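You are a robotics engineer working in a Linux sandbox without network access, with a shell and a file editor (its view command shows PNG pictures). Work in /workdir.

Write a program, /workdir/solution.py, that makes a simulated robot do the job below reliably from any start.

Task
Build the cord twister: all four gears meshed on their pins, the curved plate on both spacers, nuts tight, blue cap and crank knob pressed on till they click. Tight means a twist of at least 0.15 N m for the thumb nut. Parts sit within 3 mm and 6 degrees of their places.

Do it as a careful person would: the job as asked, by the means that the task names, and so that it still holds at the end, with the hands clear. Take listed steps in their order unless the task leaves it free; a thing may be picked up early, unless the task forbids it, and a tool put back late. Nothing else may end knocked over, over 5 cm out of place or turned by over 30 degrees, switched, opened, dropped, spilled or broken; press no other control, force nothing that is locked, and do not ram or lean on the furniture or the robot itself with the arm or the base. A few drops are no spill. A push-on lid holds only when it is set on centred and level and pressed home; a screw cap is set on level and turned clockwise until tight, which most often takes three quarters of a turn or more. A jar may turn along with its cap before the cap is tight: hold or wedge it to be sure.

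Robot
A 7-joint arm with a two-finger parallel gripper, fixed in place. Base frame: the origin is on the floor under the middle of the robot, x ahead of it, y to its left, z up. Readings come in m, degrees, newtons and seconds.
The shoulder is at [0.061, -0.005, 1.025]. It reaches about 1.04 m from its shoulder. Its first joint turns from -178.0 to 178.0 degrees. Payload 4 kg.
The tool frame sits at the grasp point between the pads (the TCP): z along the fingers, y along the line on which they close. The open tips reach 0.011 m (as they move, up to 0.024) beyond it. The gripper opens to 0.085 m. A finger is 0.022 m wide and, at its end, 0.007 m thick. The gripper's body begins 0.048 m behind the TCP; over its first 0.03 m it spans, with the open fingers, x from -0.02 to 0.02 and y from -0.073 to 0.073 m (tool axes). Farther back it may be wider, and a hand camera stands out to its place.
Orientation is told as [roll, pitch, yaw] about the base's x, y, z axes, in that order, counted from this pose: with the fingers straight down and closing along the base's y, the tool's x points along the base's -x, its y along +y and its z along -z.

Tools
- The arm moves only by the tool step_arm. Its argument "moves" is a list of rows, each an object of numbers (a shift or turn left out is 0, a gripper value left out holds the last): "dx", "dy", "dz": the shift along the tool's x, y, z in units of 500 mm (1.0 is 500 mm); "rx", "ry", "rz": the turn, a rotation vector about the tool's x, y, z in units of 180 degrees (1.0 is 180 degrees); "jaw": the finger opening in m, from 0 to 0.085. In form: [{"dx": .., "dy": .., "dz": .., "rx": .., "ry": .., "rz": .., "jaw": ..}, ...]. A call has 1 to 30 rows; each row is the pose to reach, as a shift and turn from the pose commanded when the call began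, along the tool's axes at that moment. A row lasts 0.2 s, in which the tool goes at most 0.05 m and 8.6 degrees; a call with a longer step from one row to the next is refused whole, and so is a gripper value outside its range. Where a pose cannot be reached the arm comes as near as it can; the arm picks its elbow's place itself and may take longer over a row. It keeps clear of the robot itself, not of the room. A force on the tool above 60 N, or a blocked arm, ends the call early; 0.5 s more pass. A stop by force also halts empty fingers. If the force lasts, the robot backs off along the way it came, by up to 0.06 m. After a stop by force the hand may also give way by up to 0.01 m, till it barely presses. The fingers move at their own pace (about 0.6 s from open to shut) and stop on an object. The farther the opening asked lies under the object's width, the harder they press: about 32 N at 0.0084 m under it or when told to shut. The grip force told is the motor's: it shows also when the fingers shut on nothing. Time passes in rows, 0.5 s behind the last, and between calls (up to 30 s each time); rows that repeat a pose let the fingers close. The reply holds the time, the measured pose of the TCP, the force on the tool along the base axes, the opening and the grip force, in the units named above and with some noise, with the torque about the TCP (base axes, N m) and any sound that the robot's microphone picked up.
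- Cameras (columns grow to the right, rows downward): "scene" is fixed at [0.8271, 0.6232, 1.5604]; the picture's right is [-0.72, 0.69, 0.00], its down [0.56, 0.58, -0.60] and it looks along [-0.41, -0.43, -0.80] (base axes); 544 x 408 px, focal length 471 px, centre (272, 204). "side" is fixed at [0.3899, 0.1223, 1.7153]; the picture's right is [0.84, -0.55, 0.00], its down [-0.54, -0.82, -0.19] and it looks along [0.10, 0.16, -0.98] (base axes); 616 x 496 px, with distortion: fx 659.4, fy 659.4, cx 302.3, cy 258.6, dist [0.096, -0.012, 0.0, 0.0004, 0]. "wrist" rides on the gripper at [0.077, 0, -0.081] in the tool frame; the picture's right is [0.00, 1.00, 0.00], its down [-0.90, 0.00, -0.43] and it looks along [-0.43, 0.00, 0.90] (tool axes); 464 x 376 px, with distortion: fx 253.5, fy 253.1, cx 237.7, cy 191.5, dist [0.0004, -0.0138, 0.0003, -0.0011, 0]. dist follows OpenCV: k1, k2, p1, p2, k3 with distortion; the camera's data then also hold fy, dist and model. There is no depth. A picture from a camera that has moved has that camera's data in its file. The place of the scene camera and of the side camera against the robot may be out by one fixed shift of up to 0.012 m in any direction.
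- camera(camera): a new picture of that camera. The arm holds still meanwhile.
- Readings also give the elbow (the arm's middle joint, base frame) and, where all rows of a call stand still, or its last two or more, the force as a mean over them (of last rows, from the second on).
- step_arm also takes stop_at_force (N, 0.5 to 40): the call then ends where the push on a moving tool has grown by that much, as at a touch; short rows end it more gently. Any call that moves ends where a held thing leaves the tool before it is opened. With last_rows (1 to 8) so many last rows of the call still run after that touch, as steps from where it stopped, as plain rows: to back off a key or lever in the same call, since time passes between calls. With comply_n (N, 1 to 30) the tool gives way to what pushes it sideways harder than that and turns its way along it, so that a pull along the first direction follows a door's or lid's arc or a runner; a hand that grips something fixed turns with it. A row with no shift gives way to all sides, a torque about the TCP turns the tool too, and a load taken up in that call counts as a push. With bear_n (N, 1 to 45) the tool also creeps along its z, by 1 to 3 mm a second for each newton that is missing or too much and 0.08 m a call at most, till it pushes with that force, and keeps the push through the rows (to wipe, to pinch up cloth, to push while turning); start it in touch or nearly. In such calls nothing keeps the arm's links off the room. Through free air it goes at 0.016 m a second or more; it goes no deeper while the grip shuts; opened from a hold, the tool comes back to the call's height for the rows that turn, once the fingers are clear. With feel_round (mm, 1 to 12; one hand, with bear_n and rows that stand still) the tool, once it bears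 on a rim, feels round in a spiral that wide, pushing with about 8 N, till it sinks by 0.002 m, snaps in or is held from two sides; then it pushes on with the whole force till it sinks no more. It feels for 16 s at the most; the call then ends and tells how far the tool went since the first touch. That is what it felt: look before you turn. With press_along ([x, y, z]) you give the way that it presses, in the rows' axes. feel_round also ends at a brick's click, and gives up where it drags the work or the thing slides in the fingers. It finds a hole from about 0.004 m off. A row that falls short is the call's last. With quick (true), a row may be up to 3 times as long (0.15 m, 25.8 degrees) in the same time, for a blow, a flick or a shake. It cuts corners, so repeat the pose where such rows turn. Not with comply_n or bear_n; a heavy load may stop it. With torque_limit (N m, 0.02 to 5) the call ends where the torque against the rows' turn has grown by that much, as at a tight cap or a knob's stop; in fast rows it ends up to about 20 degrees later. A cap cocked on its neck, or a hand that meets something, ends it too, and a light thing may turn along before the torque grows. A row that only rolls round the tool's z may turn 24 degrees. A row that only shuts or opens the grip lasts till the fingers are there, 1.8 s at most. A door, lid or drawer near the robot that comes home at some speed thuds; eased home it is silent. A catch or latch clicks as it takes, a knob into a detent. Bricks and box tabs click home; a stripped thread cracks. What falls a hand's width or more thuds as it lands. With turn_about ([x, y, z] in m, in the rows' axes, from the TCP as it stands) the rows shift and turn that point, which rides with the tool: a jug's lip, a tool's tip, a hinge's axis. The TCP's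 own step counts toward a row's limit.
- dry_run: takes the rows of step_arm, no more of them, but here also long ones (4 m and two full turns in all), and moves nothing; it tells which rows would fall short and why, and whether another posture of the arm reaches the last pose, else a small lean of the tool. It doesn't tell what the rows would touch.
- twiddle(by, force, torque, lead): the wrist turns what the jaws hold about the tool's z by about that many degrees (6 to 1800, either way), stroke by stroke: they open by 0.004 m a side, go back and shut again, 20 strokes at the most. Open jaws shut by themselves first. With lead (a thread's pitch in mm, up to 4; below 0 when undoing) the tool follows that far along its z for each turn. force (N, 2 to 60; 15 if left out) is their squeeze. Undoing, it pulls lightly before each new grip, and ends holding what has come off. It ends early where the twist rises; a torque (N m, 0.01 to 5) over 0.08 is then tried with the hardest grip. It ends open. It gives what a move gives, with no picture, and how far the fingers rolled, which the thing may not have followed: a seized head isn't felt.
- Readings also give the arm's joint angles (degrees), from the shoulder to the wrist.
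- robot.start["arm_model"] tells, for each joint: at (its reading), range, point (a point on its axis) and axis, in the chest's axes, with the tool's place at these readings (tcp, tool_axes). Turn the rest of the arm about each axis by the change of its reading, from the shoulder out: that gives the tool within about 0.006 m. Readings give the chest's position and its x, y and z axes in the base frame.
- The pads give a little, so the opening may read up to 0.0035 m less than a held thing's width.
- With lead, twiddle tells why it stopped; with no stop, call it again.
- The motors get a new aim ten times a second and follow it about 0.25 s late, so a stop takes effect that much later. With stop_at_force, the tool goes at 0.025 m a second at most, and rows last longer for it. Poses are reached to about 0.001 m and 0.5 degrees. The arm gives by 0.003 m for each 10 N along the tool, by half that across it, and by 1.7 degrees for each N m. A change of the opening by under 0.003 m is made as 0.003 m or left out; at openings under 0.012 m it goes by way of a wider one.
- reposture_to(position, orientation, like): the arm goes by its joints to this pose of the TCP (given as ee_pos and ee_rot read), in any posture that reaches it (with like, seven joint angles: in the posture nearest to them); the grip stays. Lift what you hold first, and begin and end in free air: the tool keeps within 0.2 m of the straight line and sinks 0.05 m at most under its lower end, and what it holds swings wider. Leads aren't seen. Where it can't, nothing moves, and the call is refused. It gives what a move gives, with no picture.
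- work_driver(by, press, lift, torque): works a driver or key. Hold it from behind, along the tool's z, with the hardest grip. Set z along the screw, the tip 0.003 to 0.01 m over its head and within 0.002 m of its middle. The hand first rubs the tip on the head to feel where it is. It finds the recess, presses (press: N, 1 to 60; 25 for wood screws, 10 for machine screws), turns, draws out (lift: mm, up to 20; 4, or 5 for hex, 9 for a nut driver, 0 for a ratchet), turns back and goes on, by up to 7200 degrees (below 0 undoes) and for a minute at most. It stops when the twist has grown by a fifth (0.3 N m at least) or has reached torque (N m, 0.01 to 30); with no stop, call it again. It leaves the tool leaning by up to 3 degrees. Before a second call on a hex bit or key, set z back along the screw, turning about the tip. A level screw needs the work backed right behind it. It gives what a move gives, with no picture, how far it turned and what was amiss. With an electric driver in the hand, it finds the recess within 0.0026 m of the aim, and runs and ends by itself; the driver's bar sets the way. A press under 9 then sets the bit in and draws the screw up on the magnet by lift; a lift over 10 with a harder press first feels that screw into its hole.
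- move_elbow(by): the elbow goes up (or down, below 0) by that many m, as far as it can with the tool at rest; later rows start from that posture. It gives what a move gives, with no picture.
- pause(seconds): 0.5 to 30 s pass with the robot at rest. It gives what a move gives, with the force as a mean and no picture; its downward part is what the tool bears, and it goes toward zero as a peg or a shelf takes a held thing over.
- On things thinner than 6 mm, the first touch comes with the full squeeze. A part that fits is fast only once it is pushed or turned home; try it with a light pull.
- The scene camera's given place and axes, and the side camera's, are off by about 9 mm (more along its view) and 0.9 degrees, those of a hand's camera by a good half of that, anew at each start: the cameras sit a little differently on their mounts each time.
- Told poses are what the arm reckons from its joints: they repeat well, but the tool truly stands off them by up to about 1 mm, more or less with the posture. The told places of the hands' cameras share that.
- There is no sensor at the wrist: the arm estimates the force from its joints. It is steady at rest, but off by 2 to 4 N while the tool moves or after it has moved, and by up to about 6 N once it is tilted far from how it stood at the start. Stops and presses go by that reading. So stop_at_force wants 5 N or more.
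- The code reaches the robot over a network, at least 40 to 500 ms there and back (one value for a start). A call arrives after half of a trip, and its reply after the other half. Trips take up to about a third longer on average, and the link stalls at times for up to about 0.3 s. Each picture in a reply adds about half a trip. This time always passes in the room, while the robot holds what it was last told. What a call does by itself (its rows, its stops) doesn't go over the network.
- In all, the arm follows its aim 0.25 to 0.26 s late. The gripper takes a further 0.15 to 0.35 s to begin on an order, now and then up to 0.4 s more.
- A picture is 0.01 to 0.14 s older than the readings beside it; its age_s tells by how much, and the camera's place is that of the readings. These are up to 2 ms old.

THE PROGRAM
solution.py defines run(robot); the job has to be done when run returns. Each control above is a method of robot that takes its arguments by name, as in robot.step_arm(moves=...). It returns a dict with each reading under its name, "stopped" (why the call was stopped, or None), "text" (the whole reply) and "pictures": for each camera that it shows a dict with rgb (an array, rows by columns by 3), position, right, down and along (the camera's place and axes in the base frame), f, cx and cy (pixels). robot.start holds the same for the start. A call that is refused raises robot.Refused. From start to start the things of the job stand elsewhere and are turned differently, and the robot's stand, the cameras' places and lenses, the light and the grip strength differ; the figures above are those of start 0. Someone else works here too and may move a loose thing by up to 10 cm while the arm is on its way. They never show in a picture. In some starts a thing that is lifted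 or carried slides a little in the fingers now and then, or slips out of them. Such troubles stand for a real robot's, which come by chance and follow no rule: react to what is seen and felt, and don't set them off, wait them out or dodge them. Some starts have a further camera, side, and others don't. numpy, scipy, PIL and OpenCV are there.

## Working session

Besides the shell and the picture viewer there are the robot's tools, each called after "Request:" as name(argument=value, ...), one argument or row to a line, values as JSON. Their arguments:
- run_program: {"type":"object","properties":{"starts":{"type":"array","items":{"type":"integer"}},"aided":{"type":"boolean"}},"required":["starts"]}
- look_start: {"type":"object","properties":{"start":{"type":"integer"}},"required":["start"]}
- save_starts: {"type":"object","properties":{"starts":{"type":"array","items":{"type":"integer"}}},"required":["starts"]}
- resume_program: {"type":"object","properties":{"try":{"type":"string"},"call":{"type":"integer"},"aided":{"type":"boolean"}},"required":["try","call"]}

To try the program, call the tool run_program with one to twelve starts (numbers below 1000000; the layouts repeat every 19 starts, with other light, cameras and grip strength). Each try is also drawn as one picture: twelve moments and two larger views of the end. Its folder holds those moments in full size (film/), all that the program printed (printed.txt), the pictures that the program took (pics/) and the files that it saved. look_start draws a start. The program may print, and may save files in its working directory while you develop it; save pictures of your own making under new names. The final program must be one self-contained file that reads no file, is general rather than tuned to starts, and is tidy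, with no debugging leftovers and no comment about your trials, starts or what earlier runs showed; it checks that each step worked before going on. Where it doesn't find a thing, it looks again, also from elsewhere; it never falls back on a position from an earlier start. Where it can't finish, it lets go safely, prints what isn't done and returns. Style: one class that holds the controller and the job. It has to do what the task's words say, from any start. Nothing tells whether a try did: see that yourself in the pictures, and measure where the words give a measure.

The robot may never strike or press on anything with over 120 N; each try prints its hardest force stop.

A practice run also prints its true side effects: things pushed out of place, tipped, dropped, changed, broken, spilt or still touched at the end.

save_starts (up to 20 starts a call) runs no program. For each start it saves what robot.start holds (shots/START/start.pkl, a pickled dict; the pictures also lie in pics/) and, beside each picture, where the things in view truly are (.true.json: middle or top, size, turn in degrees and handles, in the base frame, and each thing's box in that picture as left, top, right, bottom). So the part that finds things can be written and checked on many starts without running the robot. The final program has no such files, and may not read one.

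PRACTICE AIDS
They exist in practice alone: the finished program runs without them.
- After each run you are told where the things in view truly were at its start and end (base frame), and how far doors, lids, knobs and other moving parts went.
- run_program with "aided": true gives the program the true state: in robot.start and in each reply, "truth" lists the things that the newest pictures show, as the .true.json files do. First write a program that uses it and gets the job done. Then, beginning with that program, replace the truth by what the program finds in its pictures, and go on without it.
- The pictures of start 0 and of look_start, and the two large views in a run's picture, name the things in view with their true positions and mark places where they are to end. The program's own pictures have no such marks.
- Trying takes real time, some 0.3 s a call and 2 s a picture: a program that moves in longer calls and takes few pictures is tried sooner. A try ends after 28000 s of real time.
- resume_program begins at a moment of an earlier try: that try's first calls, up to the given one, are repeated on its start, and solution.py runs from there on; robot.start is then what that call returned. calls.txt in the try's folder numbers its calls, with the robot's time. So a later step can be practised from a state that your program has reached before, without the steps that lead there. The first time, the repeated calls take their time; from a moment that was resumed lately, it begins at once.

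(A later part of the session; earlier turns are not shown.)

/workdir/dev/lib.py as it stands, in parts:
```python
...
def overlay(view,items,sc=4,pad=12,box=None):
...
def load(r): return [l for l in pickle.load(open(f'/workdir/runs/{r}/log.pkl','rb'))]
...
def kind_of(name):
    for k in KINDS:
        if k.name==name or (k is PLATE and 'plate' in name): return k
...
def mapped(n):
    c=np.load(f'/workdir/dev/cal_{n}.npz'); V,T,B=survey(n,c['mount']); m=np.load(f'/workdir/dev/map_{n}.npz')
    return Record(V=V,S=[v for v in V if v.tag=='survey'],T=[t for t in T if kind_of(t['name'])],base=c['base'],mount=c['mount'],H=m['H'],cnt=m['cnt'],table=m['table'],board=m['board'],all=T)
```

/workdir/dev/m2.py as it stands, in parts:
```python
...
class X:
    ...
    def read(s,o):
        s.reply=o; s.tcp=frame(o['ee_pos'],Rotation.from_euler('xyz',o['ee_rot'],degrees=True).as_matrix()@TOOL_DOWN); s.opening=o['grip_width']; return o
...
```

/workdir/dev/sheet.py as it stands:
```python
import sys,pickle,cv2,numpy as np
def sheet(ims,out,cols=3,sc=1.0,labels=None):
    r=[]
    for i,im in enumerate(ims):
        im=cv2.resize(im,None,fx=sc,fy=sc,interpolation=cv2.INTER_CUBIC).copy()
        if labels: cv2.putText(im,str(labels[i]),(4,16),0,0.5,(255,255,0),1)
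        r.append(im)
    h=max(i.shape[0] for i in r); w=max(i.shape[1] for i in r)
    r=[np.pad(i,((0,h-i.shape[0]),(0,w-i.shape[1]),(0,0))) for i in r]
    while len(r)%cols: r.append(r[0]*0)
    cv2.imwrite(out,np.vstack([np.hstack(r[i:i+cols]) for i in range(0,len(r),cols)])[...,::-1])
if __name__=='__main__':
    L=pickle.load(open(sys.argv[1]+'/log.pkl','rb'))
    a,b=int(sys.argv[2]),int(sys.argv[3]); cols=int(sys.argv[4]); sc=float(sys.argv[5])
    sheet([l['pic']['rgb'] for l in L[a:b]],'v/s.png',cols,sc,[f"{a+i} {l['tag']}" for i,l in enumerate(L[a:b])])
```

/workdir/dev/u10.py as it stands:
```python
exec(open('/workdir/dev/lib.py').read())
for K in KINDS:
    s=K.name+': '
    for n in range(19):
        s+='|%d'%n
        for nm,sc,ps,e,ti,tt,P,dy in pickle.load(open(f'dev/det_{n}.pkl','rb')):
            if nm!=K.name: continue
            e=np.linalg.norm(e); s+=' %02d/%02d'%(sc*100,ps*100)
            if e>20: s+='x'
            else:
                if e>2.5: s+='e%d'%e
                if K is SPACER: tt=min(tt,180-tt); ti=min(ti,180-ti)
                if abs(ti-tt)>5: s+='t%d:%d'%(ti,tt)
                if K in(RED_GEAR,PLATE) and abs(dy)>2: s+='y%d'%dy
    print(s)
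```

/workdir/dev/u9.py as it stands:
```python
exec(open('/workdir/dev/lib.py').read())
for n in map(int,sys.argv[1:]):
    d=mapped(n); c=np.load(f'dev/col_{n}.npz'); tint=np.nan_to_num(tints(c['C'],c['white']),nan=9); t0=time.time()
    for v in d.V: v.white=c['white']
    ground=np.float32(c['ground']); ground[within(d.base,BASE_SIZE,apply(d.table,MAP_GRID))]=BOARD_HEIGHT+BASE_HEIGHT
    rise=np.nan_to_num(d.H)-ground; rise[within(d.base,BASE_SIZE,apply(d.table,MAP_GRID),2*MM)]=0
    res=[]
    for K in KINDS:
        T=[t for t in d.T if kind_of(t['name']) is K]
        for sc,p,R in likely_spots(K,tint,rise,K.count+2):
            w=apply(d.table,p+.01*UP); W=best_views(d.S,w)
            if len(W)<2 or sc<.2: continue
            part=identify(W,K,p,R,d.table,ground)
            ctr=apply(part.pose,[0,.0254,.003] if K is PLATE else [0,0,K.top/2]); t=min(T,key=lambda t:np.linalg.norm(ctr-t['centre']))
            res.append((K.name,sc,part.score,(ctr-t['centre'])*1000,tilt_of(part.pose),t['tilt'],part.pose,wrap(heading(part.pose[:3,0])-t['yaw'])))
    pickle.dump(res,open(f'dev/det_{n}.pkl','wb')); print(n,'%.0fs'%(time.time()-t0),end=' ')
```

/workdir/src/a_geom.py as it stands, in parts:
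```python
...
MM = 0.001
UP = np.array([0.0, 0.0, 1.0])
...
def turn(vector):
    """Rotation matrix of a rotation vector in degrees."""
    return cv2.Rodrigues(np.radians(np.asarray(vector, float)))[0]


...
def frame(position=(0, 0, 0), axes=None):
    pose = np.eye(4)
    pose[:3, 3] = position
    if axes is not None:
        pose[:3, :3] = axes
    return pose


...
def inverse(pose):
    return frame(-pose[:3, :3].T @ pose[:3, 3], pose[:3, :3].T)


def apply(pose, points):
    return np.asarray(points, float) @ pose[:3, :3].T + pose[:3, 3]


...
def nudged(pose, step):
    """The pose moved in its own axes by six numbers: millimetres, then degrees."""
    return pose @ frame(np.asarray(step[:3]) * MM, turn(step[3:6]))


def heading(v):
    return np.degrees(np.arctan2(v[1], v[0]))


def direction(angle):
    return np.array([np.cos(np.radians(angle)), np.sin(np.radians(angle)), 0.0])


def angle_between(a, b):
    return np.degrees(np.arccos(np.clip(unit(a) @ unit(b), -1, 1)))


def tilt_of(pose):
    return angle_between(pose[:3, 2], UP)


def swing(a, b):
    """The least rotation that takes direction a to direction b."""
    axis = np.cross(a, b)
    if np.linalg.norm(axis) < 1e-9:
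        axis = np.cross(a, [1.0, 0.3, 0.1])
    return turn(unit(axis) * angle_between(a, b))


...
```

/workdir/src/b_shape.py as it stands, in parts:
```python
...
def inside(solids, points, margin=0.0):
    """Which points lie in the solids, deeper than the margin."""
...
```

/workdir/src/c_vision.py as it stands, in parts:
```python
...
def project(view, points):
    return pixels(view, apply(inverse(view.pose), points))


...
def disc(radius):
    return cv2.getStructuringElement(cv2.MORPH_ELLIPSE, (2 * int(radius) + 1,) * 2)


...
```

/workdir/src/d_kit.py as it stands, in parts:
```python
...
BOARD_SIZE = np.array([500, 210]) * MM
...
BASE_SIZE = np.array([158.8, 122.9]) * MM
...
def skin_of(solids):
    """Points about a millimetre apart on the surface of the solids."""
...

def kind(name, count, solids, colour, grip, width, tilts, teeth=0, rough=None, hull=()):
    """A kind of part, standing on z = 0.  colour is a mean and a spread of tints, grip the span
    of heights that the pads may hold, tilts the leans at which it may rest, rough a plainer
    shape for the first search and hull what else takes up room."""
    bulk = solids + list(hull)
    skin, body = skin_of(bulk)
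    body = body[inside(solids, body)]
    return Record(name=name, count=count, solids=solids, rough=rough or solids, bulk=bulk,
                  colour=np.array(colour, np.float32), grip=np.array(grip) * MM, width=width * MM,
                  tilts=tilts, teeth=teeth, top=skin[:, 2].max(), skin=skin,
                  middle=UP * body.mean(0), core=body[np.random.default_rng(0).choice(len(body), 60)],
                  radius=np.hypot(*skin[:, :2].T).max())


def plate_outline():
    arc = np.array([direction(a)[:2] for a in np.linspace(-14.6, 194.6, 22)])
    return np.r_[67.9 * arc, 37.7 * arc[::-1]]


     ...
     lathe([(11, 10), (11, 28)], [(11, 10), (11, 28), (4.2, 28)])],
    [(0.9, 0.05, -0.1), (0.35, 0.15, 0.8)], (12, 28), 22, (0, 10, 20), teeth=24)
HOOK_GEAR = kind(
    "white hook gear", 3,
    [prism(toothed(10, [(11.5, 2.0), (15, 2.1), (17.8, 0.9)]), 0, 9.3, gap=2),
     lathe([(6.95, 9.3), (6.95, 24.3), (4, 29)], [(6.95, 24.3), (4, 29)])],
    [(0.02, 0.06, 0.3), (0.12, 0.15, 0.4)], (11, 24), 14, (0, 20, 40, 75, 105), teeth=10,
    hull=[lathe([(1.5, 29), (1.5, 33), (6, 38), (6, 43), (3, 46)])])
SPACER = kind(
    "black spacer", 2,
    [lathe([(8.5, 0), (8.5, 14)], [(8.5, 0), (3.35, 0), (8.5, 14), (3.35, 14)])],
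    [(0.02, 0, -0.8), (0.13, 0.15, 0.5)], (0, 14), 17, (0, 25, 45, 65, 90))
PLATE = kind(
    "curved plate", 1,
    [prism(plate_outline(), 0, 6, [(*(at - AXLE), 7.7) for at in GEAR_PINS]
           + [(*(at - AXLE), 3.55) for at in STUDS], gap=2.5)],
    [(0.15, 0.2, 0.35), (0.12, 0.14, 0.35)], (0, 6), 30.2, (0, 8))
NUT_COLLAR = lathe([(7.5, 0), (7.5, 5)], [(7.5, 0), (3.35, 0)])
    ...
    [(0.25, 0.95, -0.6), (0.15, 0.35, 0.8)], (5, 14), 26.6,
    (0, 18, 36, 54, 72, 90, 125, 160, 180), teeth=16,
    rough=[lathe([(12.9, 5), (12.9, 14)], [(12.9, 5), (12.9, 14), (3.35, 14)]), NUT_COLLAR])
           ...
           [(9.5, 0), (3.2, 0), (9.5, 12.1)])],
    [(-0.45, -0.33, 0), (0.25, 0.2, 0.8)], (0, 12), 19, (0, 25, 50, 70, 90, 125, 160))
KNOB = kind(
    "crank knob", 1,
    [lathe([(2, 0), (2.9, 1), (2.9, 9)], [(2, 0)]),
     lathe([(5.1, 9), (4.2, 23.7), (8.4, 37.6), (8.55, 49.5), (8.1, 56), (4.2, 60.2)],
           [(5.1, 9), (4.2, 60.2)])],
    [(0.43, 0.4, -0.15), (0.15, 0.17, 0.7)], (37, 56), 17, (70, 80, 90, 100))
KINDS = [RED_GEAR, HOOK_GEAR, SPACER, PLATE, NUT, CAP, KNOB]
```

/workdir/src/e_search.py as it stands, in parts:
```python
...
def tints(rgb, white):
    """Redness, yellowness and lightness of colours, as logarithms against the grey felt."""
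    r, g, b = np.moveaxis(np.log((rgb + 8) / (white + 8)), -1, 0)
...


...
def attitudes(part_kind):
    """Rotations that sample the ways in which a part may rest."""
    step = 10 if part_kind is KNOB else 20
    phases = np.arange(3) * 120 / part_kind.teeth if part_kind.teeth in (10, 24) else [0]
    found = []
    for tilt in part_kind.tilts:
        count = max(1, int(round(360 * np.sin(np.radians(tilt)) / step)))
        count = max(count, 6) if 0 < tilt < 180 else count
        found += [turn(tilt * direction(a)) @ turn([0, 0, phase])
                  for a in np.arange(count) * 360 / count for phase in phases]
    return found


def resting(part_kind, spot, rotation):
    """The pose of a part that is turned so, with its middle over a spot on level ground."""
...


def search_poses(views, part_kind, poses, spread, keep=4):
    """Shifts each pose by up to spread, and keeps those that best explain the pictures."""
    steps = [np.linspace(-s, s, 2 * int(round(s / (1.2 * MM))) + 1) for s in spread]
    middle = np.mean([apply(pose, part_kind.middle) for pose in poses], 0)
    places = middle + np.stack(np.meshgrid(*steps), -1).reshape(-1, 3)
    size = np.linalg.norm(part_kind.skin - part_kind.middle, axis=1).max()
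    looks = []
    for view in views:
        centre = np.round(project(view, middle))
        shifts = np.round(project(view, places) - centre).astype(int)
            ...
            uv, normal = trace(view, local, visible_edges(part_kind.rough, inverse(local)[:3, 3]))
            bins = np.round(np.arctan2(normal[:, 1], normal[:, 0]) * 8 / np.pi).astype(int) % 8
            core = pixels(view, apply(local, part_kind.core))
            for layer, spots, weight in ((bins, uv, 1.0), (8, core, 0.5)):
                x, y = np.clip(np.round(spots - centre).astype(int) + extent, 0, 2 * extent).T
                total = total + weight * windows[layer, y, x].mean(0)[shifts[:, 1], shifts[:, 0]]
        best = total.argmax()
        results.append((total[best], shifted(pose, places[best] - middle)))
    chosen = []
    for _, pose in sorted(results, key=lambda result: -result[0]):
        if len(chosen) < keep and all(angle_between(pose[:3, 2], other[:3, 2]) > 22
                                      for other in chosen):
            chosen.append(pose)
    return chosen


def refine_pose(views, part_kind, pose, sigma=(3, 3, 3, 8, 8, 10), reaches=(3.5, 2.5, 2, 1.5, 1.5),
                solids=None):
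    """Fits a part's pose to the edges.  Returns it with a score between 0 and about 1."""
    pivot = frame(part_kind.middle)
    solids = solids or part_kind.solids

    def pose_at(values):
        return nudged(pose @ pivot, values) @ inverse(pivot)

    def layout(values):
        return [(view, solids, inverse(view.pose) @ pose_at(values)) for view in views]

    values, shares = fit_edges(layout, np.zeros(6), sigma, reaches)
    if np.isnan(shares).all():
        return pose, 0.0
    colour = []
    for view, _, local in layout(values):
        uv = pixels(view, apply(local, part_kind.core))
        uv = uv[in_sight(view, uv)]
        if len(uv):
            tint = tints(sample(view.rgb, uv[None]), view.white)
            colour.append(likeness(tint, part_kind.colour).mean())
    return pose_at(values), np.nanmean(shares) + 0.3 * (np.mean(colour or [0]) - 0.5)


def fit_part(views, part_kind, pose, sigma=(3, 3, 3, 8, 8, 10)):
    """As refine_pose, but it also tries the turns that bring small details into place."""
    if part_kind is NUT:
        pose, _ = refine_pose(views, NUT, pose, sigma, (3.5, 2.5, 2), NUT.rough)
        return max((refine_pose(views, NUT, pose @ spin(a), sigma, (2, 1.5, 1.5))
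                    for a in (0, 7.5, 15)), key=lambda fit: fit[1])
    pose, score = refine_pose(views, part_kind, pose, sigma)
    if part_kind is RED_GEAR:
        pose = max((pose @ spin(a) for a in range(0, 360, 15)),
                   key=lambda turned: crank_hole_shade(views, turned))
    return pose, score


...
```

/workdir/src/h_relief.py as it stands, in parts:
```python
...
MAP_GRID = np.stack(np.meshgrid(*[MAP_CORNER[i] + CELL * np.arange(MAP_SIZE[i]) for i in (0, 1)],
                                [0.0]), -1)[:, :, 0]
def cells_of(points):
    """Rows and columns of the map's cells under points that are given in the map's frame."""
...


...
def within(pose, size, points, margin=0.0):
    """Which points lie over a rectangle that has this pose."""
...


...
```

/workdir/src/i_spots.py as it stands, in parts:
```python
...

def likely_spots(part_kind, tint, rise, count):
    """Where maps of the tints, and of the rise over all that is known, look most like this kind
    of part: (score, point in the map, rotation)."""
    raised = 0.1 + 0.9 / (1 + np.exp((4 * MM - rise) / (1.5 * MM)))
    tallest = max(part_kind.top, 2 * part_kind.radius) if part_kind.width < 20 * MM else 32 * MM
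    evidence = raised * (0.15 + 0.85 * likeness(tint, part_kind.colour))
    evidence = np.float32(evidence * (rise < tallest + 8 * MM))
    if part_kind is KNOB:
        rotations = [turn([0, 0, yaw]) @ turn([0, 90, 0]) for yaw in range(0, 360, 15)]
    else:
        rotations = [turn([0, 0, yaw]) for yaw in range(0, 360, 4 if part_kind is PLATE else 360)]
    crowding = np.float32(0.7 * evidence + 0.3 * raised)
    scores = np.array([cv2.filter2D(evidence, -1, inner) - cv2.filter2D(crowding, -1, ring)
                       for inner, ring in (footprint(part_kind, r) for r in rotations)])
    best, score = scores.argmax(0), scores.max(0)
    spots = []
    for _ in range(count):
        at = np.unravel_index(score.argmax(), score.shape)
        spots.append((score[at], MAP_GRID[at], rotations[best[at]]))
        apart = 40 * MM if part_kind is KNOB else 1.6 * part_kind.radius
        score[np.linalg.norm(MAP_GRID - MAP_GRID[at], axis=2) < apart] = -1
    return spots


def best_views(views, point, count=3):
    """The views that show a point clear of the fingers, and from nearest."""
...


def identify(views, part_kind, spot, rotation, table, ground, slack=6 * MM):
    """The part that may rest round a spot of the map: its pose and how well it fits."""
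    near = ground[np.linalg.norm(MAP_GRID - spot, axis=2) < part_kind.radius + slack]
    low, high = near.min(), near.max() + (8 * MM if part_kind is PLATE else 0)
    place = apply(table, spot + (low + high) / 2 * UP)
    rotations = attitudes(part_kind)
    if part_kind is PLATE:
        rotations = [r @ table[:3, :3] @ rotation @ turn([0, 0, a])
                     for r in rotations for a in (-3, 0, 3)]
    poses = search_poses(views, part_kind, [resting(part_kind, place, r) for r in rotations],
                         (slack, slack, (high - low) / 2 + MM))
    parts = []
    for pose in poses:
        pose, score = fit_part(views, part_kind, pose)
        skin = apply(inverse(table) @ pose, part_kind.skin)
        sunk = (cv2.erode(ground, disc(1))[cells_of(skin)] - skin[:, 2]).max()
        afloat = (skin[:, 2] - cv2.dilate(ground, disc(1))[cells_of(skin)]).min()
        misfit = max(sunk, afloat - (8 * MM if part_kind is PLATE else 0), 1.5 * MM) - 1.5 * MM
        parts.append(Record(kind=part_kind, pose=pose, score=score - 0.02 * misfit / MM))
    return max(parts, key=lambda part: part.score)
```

```bash
cd /workdir && export OMP_NUM_THREADS=1 && cat > dev/u11.py <<'E'
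exec(open('/workdir/dev/lib.py').read())
ims=[]
for n in range(19):
    d=mapped(n); c=np.load(f'dev/col_{n}.npz'); tint=np.nan_to_num(tints(c['C'],c['white']),nan=9)
    ground=np.float32(c['ground']); rise=np.nan_to_num(d.H)-ground; rise[within(d.base,BASE_SIZE,apply(d.table,MAP_GRID),2*MM)]=0
    t=[t for t in d.T if kind_of(t['name']) is KNOB][0]; p=apply(inverse(d.table),t['centre'])
    S=likely_spots(KNOB,tint,rise,14); k=[i for i,s in enumerate(S) if np.linalg.norm(s[1][:2]-p[:2])<.02]
    m=(np.linalg.norm(MAP_GRID[...,:2]-p[:2],axis=2)<.025)&(rise>.009)&(rise<.022)
    print(n,k,['%.2f'%S[i][0] for i in k],np.median(tint[m],0) if m.any() else None,'%.1f'%(np.percentile(rise[np.linalg.norm(MAP_GRID[...,:2]-p[:2],axis=2)<.012],90)*1000),[(np.round(apply(inverse(d.board)@d.table,s[1])[:2]*100).astype(int).tolist()) for s in S[:4]])
    i,j=cells_of(p); ims.append(np.nan_to_num(c['C'])[i-22:i+22,j-22:j+22].clip(0,255).astype(np.uint8)[::-1])
sheet(ims,'v/a.png',10,4.)
E
python3 dev/u11.py
```

```text
0 [5] ['0.45'] [ 0.51  0.39 -0.47] 12.4 [[-11, 28], [-20, 23], [36, 26], [-4, 27]]
1 [1] ['0.61'] [ 0.42  0.36 -0.18] 9.8 [[-11, 26], [-3, -8], [-20, 24], [-4, 25]]
2 [1] ['0.53'] [ 0.39  0.41 -0.55] 15.4 [[-11, 28], [-6, 9], [-19, 24], [-4, 27]]
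3 [1] ['0.58'] [ 0.38  0.37 -0.29] 12.0 [[-12, 29], [-30, -3], [-5, 27], [9, 25]]
4 [2] ['0.62'] [ 0.45  0.38 -0.27] 11.3 [[-11, 28], [-20, 24], [-32, 9], [-24, 26]]
5 [1] ['0.58'] [ 0.41  0.38 -0.26] 17.0 [[-11, 26], [-27, -8], [10, 25], [-19, 24]]
6 [2] ['0.56'] [ 0.34  0.31 -0.07] 8.8 [[-11, 29], [-21, 24], [-29, 1], [29, 28]]
7 [7] ['0.36'] [ 0.31  0.42 -0.37] 15.0 [[-11, 28], [-21, 24], [20, 28], [-4, 25]]
8 [3] ['0.48'] [ 0.45  0.41 -0.32] 11.6 [[-11, 28], [-3, 27], [-1, 23], [-15, 12]]
9 [2] ['0.55'] [ 0.38  0.39 -0.45] 15.8 [[-11, 27], [-21, 24], [-3, -12], [-4, 26]]
10 [4] ['0.41'] [ 0.42  0.32 -0.38] 11.0 [[-11, 28], [-20, 24], [-3, 26], [10, 25]]
11 [3] ['0.40'] [ 0.37  0.34 -0.37] 11.0 [[-11, 29], [-3, 27], [-19, 24], [-20, -2]]
12 [7] ['0.30'] [ 0.05  0.18 -0.09] 15.9 [[-12, 27], [-4, 26], [9, 26], [-2, 23]]
13 [7] ['0.34'] [ 0.29  0.32 -0.14] 13.0 [[-11, 28], [-19, 24], [-4, 26], [10, 25]]
14 [1] ['0.58'] [ 0.4   0.36 -0.08] 11.4 [[-10, 27], [-27, -7], [-3, 26], [31, 27]]
15 [2] ['0.47'] [ 0.35  0.35 -0.02] 12.6 [[-11, 28], [-18, 24], [-29, -12], [-3, 26]]
16 [6] ['0.38'] [ 0.69  0.41 -1.22] 15.4 [[-11, 28], [-20, 24], [-4, 26], [10, 25]]
17 [2] ['0.55'] [ 0.33  0.34 -0.29] 19.0 [[-12, 26], [-21, 24], [-24, -1], [9, 26]]
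18 [1] ['0.58'] [ 0.27  0.33 -0.02] 10.6 [[-11, 27], [-30, 19], [-4, 28], [0, 22]]
```

View /workdir/v/a.png

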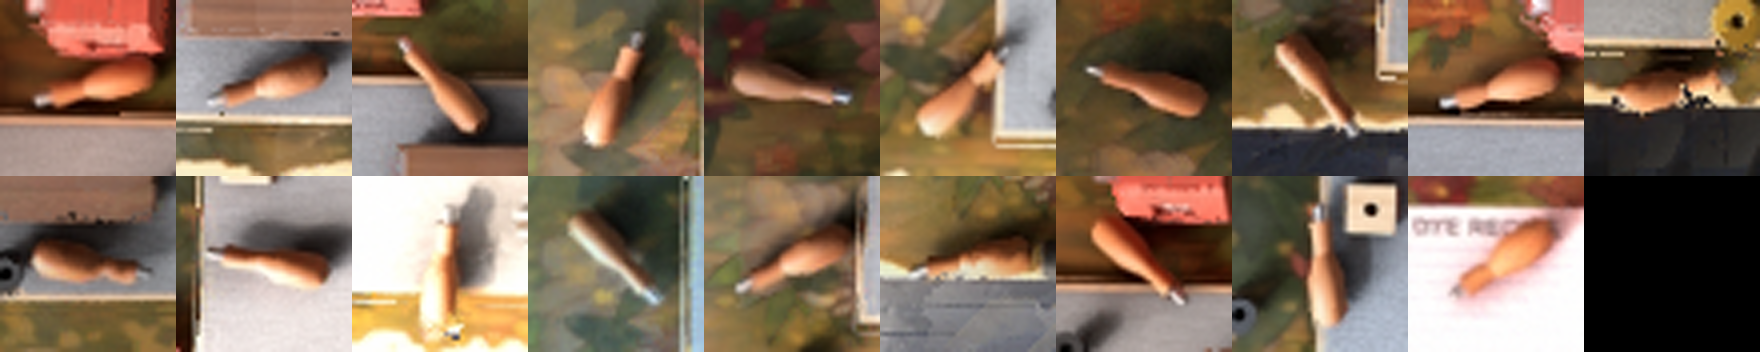

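```bash
cd /workdir && export OMP_NUM_THREADS=1 && cat > dev/u12.py <<'E'
exec(open('/workdir/dev/lib.py').read())
ims=[]; lab=[]
for n in (7,13,16,17,18,12):
    d=mapped(n)
    for nm,sc,ps,e,ti,tt,P,dy in pickle.load(open(f'dev/det_{n}.pkl','rb')):
        if nm==HOOK_GEAR.name and np.linalg.norm(e)<20 and ps<.6:
            for v in best_views(d.S,P[:3,3]):
                c=project(v,apply(P,[0,0,.012])).astype(int)
                ims.append(overlay(v,[(HOOK_GEAR.solids,inverse(v.pose)@P)],sc=3.,box=(c[0]-35,c[1]-35,c[0]+35,c[1]+35))); lab.append('%d t%d:%d'%(n,ti,tt))
sheet(ims,'v/a.png',9,1.,lab)
E
python3 dev/u12.py
```

```text
(no output)
```

View /workdir/v/a.png

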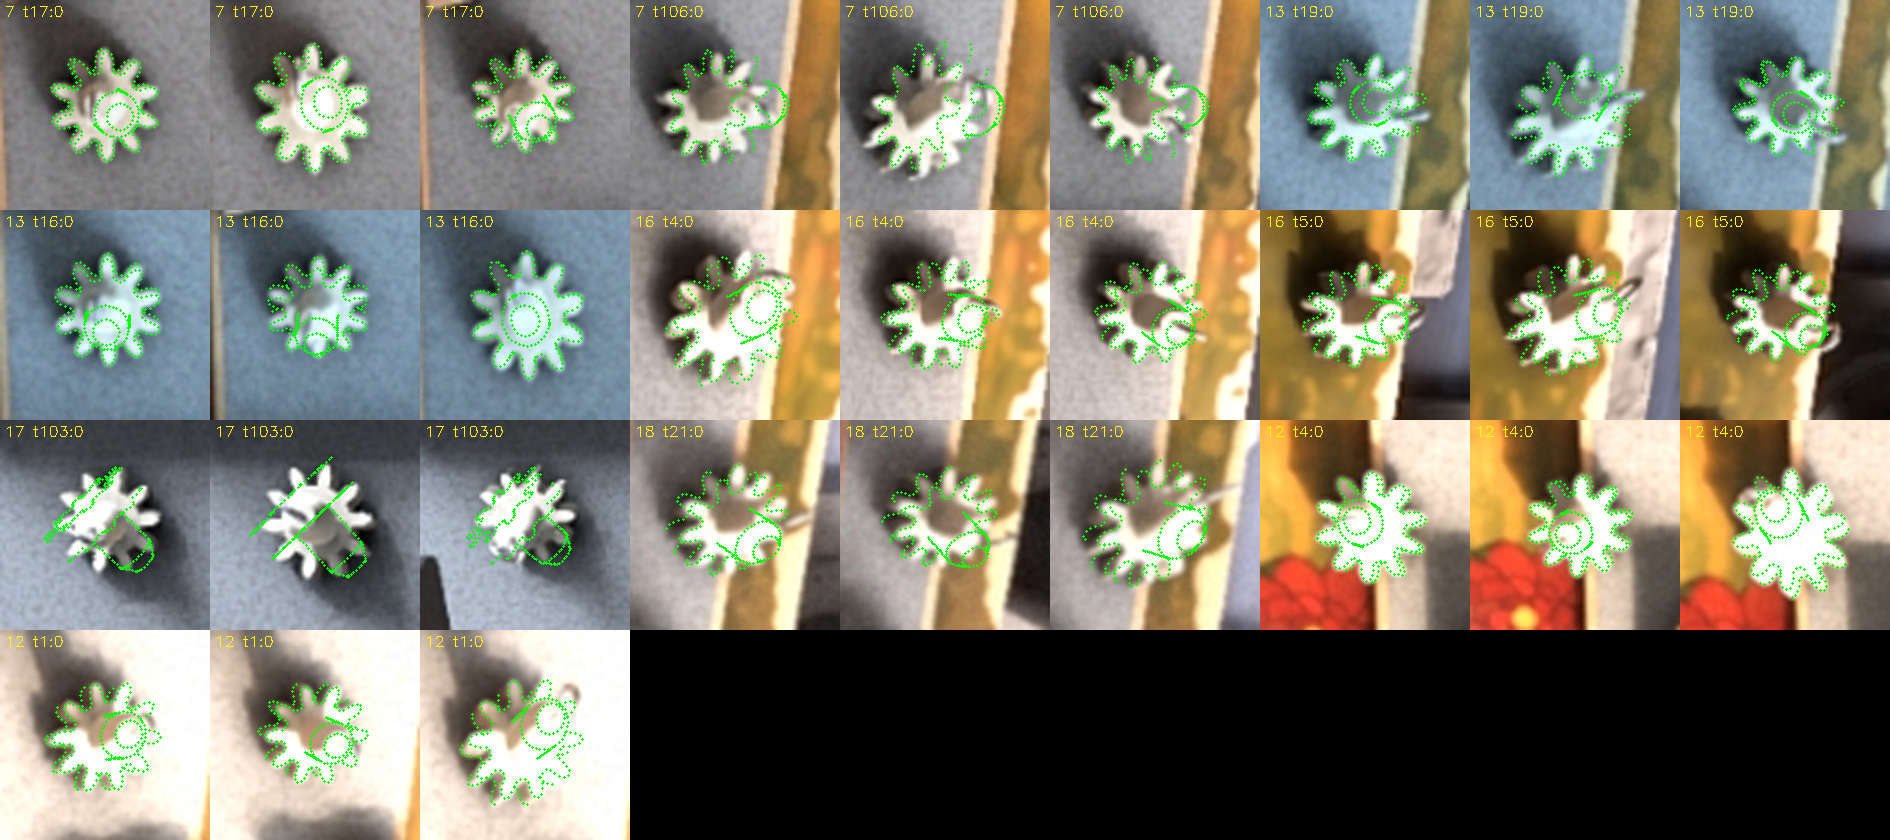

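```bash
cd /workdir && export OMP_NUM_THREADS=1 && python3 - <<'E'
exec(open('/workdir/dev/lib.py').read())
print([(n,t['tilt'],t['centre'][2]) for n in range(19) for t in mapped(n).T if 'knob' in t['name']])
s=open('src/e_search.py').read()
s=s.replace('''def search_poses(views, part_kind, poses, spread, keep=4):
    """Shifts each pose by up to spread, and keeps those that best explain the pictures."""''','''def search_poses(views, part_kind, poses, spread):
    """Each pose, shifted by up to spread to where it best explains the pictures; best first."""''')
i=s.index('    chosen = []\n'); j=s.index('def refine_pose')
s=s[:i]+'    return [pose for _, pose in sorted(results, key=lambda result: -result[0])]\n\n\n'+s[j:]
s=s.replace('''def refine_pose(views, part_kind, pose, sigma=(3, 3, 3, 8, 8, 10), reaches=(3.5, 2.5, 2, 1.5, 1.5),
                solids=None):
    """Fits a part's pose to the edges.  Returns it with a score between 0 and about 1."""
    pivot = frame(part_kind.middle)
    solids = solids or part_kind.solids

    def pose_at(values):
        return nudged(pose @ pivot, values) @ inverse(pivot)
''','''FREE = (3, 3, 3, 8, 8, 10)
LEVEL = (3, 3, 1, 0.01, 0.01, 10)


def refine_pose(views, part_kind, pose, sigma, reaches=(3.5, 2.5, 2, 1.5, 1.5), solids=None,
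                pivot=None):
    """Fits a part's pose to the edges.  Returns it with a score between 0 and about 1.
    sigma tells how far it may shift and turn in the pivot's frame."""
    pivot = frame(apply(pose, part_kind.middle)) if pivot is None else pivot
    solids = solids or part_kind.solids

    def pose_at(values):
        return nudged(pivot, values) @ inverse(pivot) @ pose
''')
s=s.replace("def fit_part(views, part_kind, pose, sigma=(3, 3, 3, 8, 8, 10)):","def fit_part(views, part_kind, pose, sigma):")
s=s.replace('''    phases = np.arange(3) * 120 / part_kind.teeth if part_kind.teeth in (10, 24) else [0]''','''    phases = {10: (0, 9, 18, 27), 24: (0, 5, 10)}.get(part_kind.teeth, [0])''')
open('src/e_search.py','w').write(s)
s=open('src/i_spots.py').read()
s=s.replace('''def likely_spots(part_kind, tint, rise, count):
    """Where maps of the tints, and of the rise over all that is known, look most like this kind
    of part: (score, point in the map, rotation)."""''','''def likely_spots(part_kind, tint, rise, doubt, count):
    """Where maps of the tints, and of the rise over all that is known, look most like this kind
    of part, less a map of doubt: (score, point in the map, rotation)."""''').replace("scores.argmax(0), scores.max(0)","scores.argmax(0), scores.max(0) - doubt")
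i=s.index('def identify(')
s=s[:i]+'''def unrest(part_kind, pose, ground):
    """By how much a pose, given in the map's frame, sinks in, floats or would topple."""
    skin = apply(pose, part_kind.skin)
    sunk = (cv2.erode(ground, disc(1))[cells_of(skin)] - skin[:, 2]).max()
    gaps = skin[:, 2] - cv2.dilate(ground, disc(1))[cells_of(skin)]
    if part_kind is PLATE:
        return max(sunk - 1.5 * MM, gaps.min() - 10 * MM, 0)
    touching = skin[gaps < max(gaps.min(), 0) + 1.2 * MM, :2]
    feet = cv2.convexHull(np.float32(touching / MM))
    over = -cv2.pointPolygonTest(feet, tuple(apply(pose, part_kind.middle)[:2] / MM), True) * MM
    return max(sunk - 1.5 * MM, gaps.min() - 1.5 * MM, 0) + np.clip(over - MM, 0, 5 * MM)


def settled(part_kind, pose):
    """The pose turned into the nearest way of resting on level ground, if one is near."""
    axis = pose[:3, 2]
    tilt = min(part_kind.rests, key=lambda rest: abs(rest - tilt_of(pose)))
    if abs(tilt - tilt_of(pose)) > 18:
        return None
    wanted = turn(tilt * direction(heading(axis) + 90)) @ UP
    pivot = frame(apply(pose, part_kind.middle))
    return frame(pivot[:3, 3], swing(axis, wanted)) @ inverse(pivot) @ pose


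def identify(views, part_kind, spot, rotation, table, ground, slack):
    """The part that may rest round a spot of the map, with its pose and how well that fits."""
    near = ground[np.linalg.norm(MAP_GRID - spot * [1, 1, 0], axis=2) < part_kind.radius + slack]
    low, high = near.min(), near.max() + (8 * MM if part_kind is PLATE else 0)
    place = apply(table, [*spot[:2], (low + high) / 2])
    rotations = attitudes(part_kind)
    if part_kind is PLATE:
        rotations = [r @ rotation @ turn([0, 0, a]) for r in rotations for a in (-3, 0, 3)]
    ranked = search_poses(views, part_kind, [resting(part_kind, place, r) for r in rotations],
                          (slack, slack, (high - low) / 2 + MM))
    starts = [pose for pose in ranked if tilt_of(pose) < 1][:1]
    for pose in ranked:
        if len(starts) < 5 and all(angle_between(pose[:3, 2], other[:3, 2]) > 17 for other in starts):
            starts.append(pose)
    parts = []
    for start in starts:
        fits = [(*fit_part(views, part_kind, start, FREE), 0.0)]
        level = settled(part_kind, start if tilt_of(start) < 1 else fits[0][0])
        if level is not None:
            fits.append((*fit_part(views, part_kind, level, LEVEL), 0.04))
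        for pose, score, credit in fits:
            score += credit - 0.02 * unrest(part_kind, inverse(table) @ pose, ground) / MM
            if part_kind is SPACER and tilt_of(pose) > 100:
                pose = pose @ frame(2 * SPACER.middle, turn([180, 0, 0]))
            parts.append(Record(kind=part_kind, pose=pose, score=score))
    return max(parts, key=lambda part: part.score)
'''
open('src/i_spots.py','w').write(s)
s=open('src/d_kit.py').read()
i=s.index('def kind('); j=s.index('def plate_outline')
s=s[:i]+'''def kind(name, count, solids, colour, grip, width, rests, tilts, teeth=0, rough=None, hull=()):
    """A kind of part, standing on z = 0.

    colour is a mean and a spread of tints, grip the span of heights that the pads may hold,
    rests its tilts on level ground and tilts all that it may have.  rough is a plainer shape
    for the first search, and hull what else takes up room.
    """
    bulk = solids + list(hull)
    skin, body = skin_of(bulk)
    body = body[inside(solids, body)]
    return Record(name=name, count=count, solids=solids, rough=rough or solids, bulk=bulk,
                  colour=np.array(colour, np.float32), grip=np.array(grip) * MM, width=width * MM,
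                  rests=rests, tilts=tilts, teeth=teeth, skin=skin, middle=UP * body.mean(0),
                  core=body[np.random.default_rng(0).choice(len(body), 60)],
                  top=max(solid.high for solid in bulk), radius=np.hypot(*skin[:, :2].T).max())


'''+s[j:]
s=s.replace("22, (0, 10, 20)","22, [0], (0, 10, 20)").replace("14, (0, 20, 40, 75, 105), teeth=10,\n    hull","14,\n    [0], (0, 20, 40, 75, 105), teeth=10,\n    hull").replace("17, (0, 25, 45","17, [0, 90], (0, 25, 45").replace("30.2, (0, 8)","30.2, [0], (0, 8)")
s=s.replace("    (0, 18, 36","    [0, 90, 180], (0, 18, 36").replace("19, (0, 25, 50, 70","19,\n    [0, 90], (0, 25, 50, 70").replace("17, (70, 80, 90, 100)","17, [84], (70, 80, 90, 100)")
open('src/d_kit.py','w').write(s)
s=open('dev/u9.py').read()
s=s.replace("    res=[]\n","    res=[]; outside=(np.abs(apply(inverse(d.board)@d.table,MAP_GRID)[...,:2])-BOARD_SIZE/2).max(-1); doubt=np.clip((outside-.09)*6,0,.3)\n").replace("rise,K.count+2","rise,doubt,K.count+2").replace("sc<.2","sc<.15").replace("identify(W,K,p,R,d.table,ground)","identify(W,K,p,d.table[:3,:3]@R,d.table,ground,(11 if K in(HOOK_GEAR,KNOB) else 7)*MM)")
open('dev/u9.py','w').write(s)
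E
(python3 dev/u9.py 0 1 2 3 4 5 6 7 8 9 > v/o1.txt 2>&1 & python3 dev/u9.py 10 11 12 13 14 15 16 17 18 > v/o2.txt 2>&1; wait); cat v/o1.txt v/o2.txt; echo; python3 dev/u10.py
```

```text
[(0, 90, 0.758), (1, 90, 0.767), (2, 77, 0.765), (3, 90, 0.758), (4, 90, 0.759), (5, 98, 0.762), (6, 90, 0.758), (7, 90, 0.759), (8, 90, 0.758), (9, 90, 0.758), (10, 90, 0.767), (11, 90, 0.767), (12, 90, 0.767), (13, 90, 0.759), (14, 90, 0.758), (15, 90, 0.758), (16, 99, 0.762), (17, 90, 0.767), (18, 90, 0.759)]
0 13s 1 12s 2 12s 3 12s 4 12s 5 12s 6 12s 7 11s 8 13s 9 11s 10 13s 11 13s 12 12s 13 12s 14 12s 15 12s 16 13s 17 12s 18 12s 
big red gear: |0 40/73 15/24x|1 66/87|2 57/85 27/33x|3 49/70 23/30x|4 61/89 17/26x|5 38/76|6 61/88|7 55/75|8 61/89 20/32x|9 46/84|10 52/87 19/30x|11 46/77 17/28x|12 44/69|13 42/67 16/33x|14 65/70 26/26x|15 50/83 26/34x|16 51/73 21/25x|17 47/86|18 48/72 19/32x
white hook gear: |0 70/75 60/68 60/74 50/42x 50/33x|1 71/85e2 66/78e3 49/36x 47/39x 45/77|2 66/78 66/86 57/73 51/36x 32/43x|3 61/81 57/76 49/70 48/41x 45/38x|4 68/81 64/85 63/83 36/36x 31/48x|5 69/72 67/73 58/70 36/20x 34/34x|6 66/84 64/78 63/84 35/44x 33/45x|7 68/77 58/80 58/52 35/50x 29/34x|8 71/87 67/78 60/77 48/40x 35/38x|9 68/81 64/75 54/78 31/40x 28/56x|10 66/83 64/81 58/77 37/40x 31/39x|11 60/36x 59/75 58/71 55/70 47/42x|12 54/67 50/52 46/52 46/27x 45/50x|13 58/71 56/79 55/71 42/25x 34/32x|14 71/83 65/74 65/71 48/32x 34/34x|15 64/81 63/87 58/84 51/38x 31/35x|16 57/66 56/70 55/71 51/43x 42/31x|17 74/87 70/81 63/66 35/34x 33/56x|18 61/68 59/71e2 58/67 53/41x 44/35x
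black spacer: |0 72/89 68/87 41/59x 32/46x|1 72/94e2 65/94 36/54x|2 78/90 73/92 42/66x|3 65/87 57/92 43/67x|4 70/97 66/98 37/47x 30/42x|5 66/90 63/92 55/39x 47/31x|6 70/97 68/97 36/62x 34/60x|7 66/84 61/93 39/49x 39/44x|8 70/96 59/99 39/52x 31/53e19t67:0|9 71/91 59/96 40/50x 29/51x|10 71/102 59/92 37/47x 32/43x|11 70/100 70/98 32/48x 32/51x|12 72/93e3 67/84 36/58x 31/51x|13 46/68 43/81 43/55x 42/59x|14 68/87 63/85 34/42x 33/54x|15 63/101 46/80 46/40x 39/44x|16 71/95 59/90 47/41x 39/56x|17 71/92 69/101 56/43x 52/40x|18 75/70 71/91 39/55x
curved plate: |0 49/78|1 72/93e3 20/19x 19/32x|2 65/94 16/23x|3 61/91|4 64/94 18/28x 15/16x|5 62/86|6 69/94 16/31x|7 59/92 15/08x|8 68/95 16/17x 16/27x|9 68/91 21/07x 15/24x|10 64/91|11 29/80|12 18/51|13 53/86 16/18x|14 63/83|15 59/92|16 35/77|17 68/94 16/25x|18 52/76
thumb nut: |0 70/69 66/75 24/54x 23/44x|1 59/81 43/46e3t0:49 29/53x 25/59x|2 74/91 62/82 22/47x 20/73x|3 67/83 66/86t8:0 32/62x 23/47x|4 78/88 76/90 29/63x 23/48x|5 61/64 46/52e13t121:52 26/33x 19/42x|6 69/89 64/93 26/44x 23/43x|7 69/84 57/80 31/49x 30/53x|8 68/93 65/73 22/38x 21/47x|9 66/81 66/79e2 39/45x 29/57x|10 75/94 74/94 22/45x 19/46x|11 66/84 60/79 21/39x 18/51x|12 72/75 69/74 25/41x 24/52x|13 70/75 65/85 26/42x 26/45x|14 79/79 73/82 22/21x 22/53x|15 67/81 46/76 29/50x 28/52x|16 79/84 64/82 26/45x 22/43x|17 75/88 59/73 27/48x 26/61x|18 60/75e2 58/71 29/49x 25/50x
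blue hub cap: |0 59/82 18/43x|1 67/94 19/44x|2 70/88 21/44x 17/46x|3 68/92|4 68/91 20/46x 15/26x|5 53/78e3 22/38x|6 73/98e2 18/51x 16/45x|7 68/97|8 64/92 21/53x 15/49x|9 63/90|10 66/95 19/49x|11 66/75 20/54x 16/52x|12 63/85 20/44x 18/52x|13 53/85 19/22x|14 72/91 17/22x 17/34x|15 70/90|16 65/85 18/41x|17 75/91 29/25x 21/31x|18 67/94 21/48x 20/41x
crank knob: |0 44/84t84:90 33/58x 28/42x|1 61/79 38/68x 29/52x|2 52/82 34/59x 26/40x|3 57/82t84:90 37/61x 24/52x|4 62/86t84:90 42/65x|5 58/71 38/61x 24/48x|6 56/91t84:90 34/58x 33/63x|7 39/57x 35/76 28/60x|8 48/92t84:90 37/60x 30/46x|9 54/71t84:90 44/65x 34/63x|10 41/64x 41/76 26/51x|11 40/76t84:90 37/58x 24/35x|12 37/55x 34/42x 29/50|13 38/61x 34/75 30/48x|14 58/70t84:90 34/59x 34/46x|15 46/66 45/61x 27/61x|16 40/61x 37/53x 37/69|17 54/81t84:90 42/63x 28/60x|18 58/72t84:90 29/50x 26/44x
```

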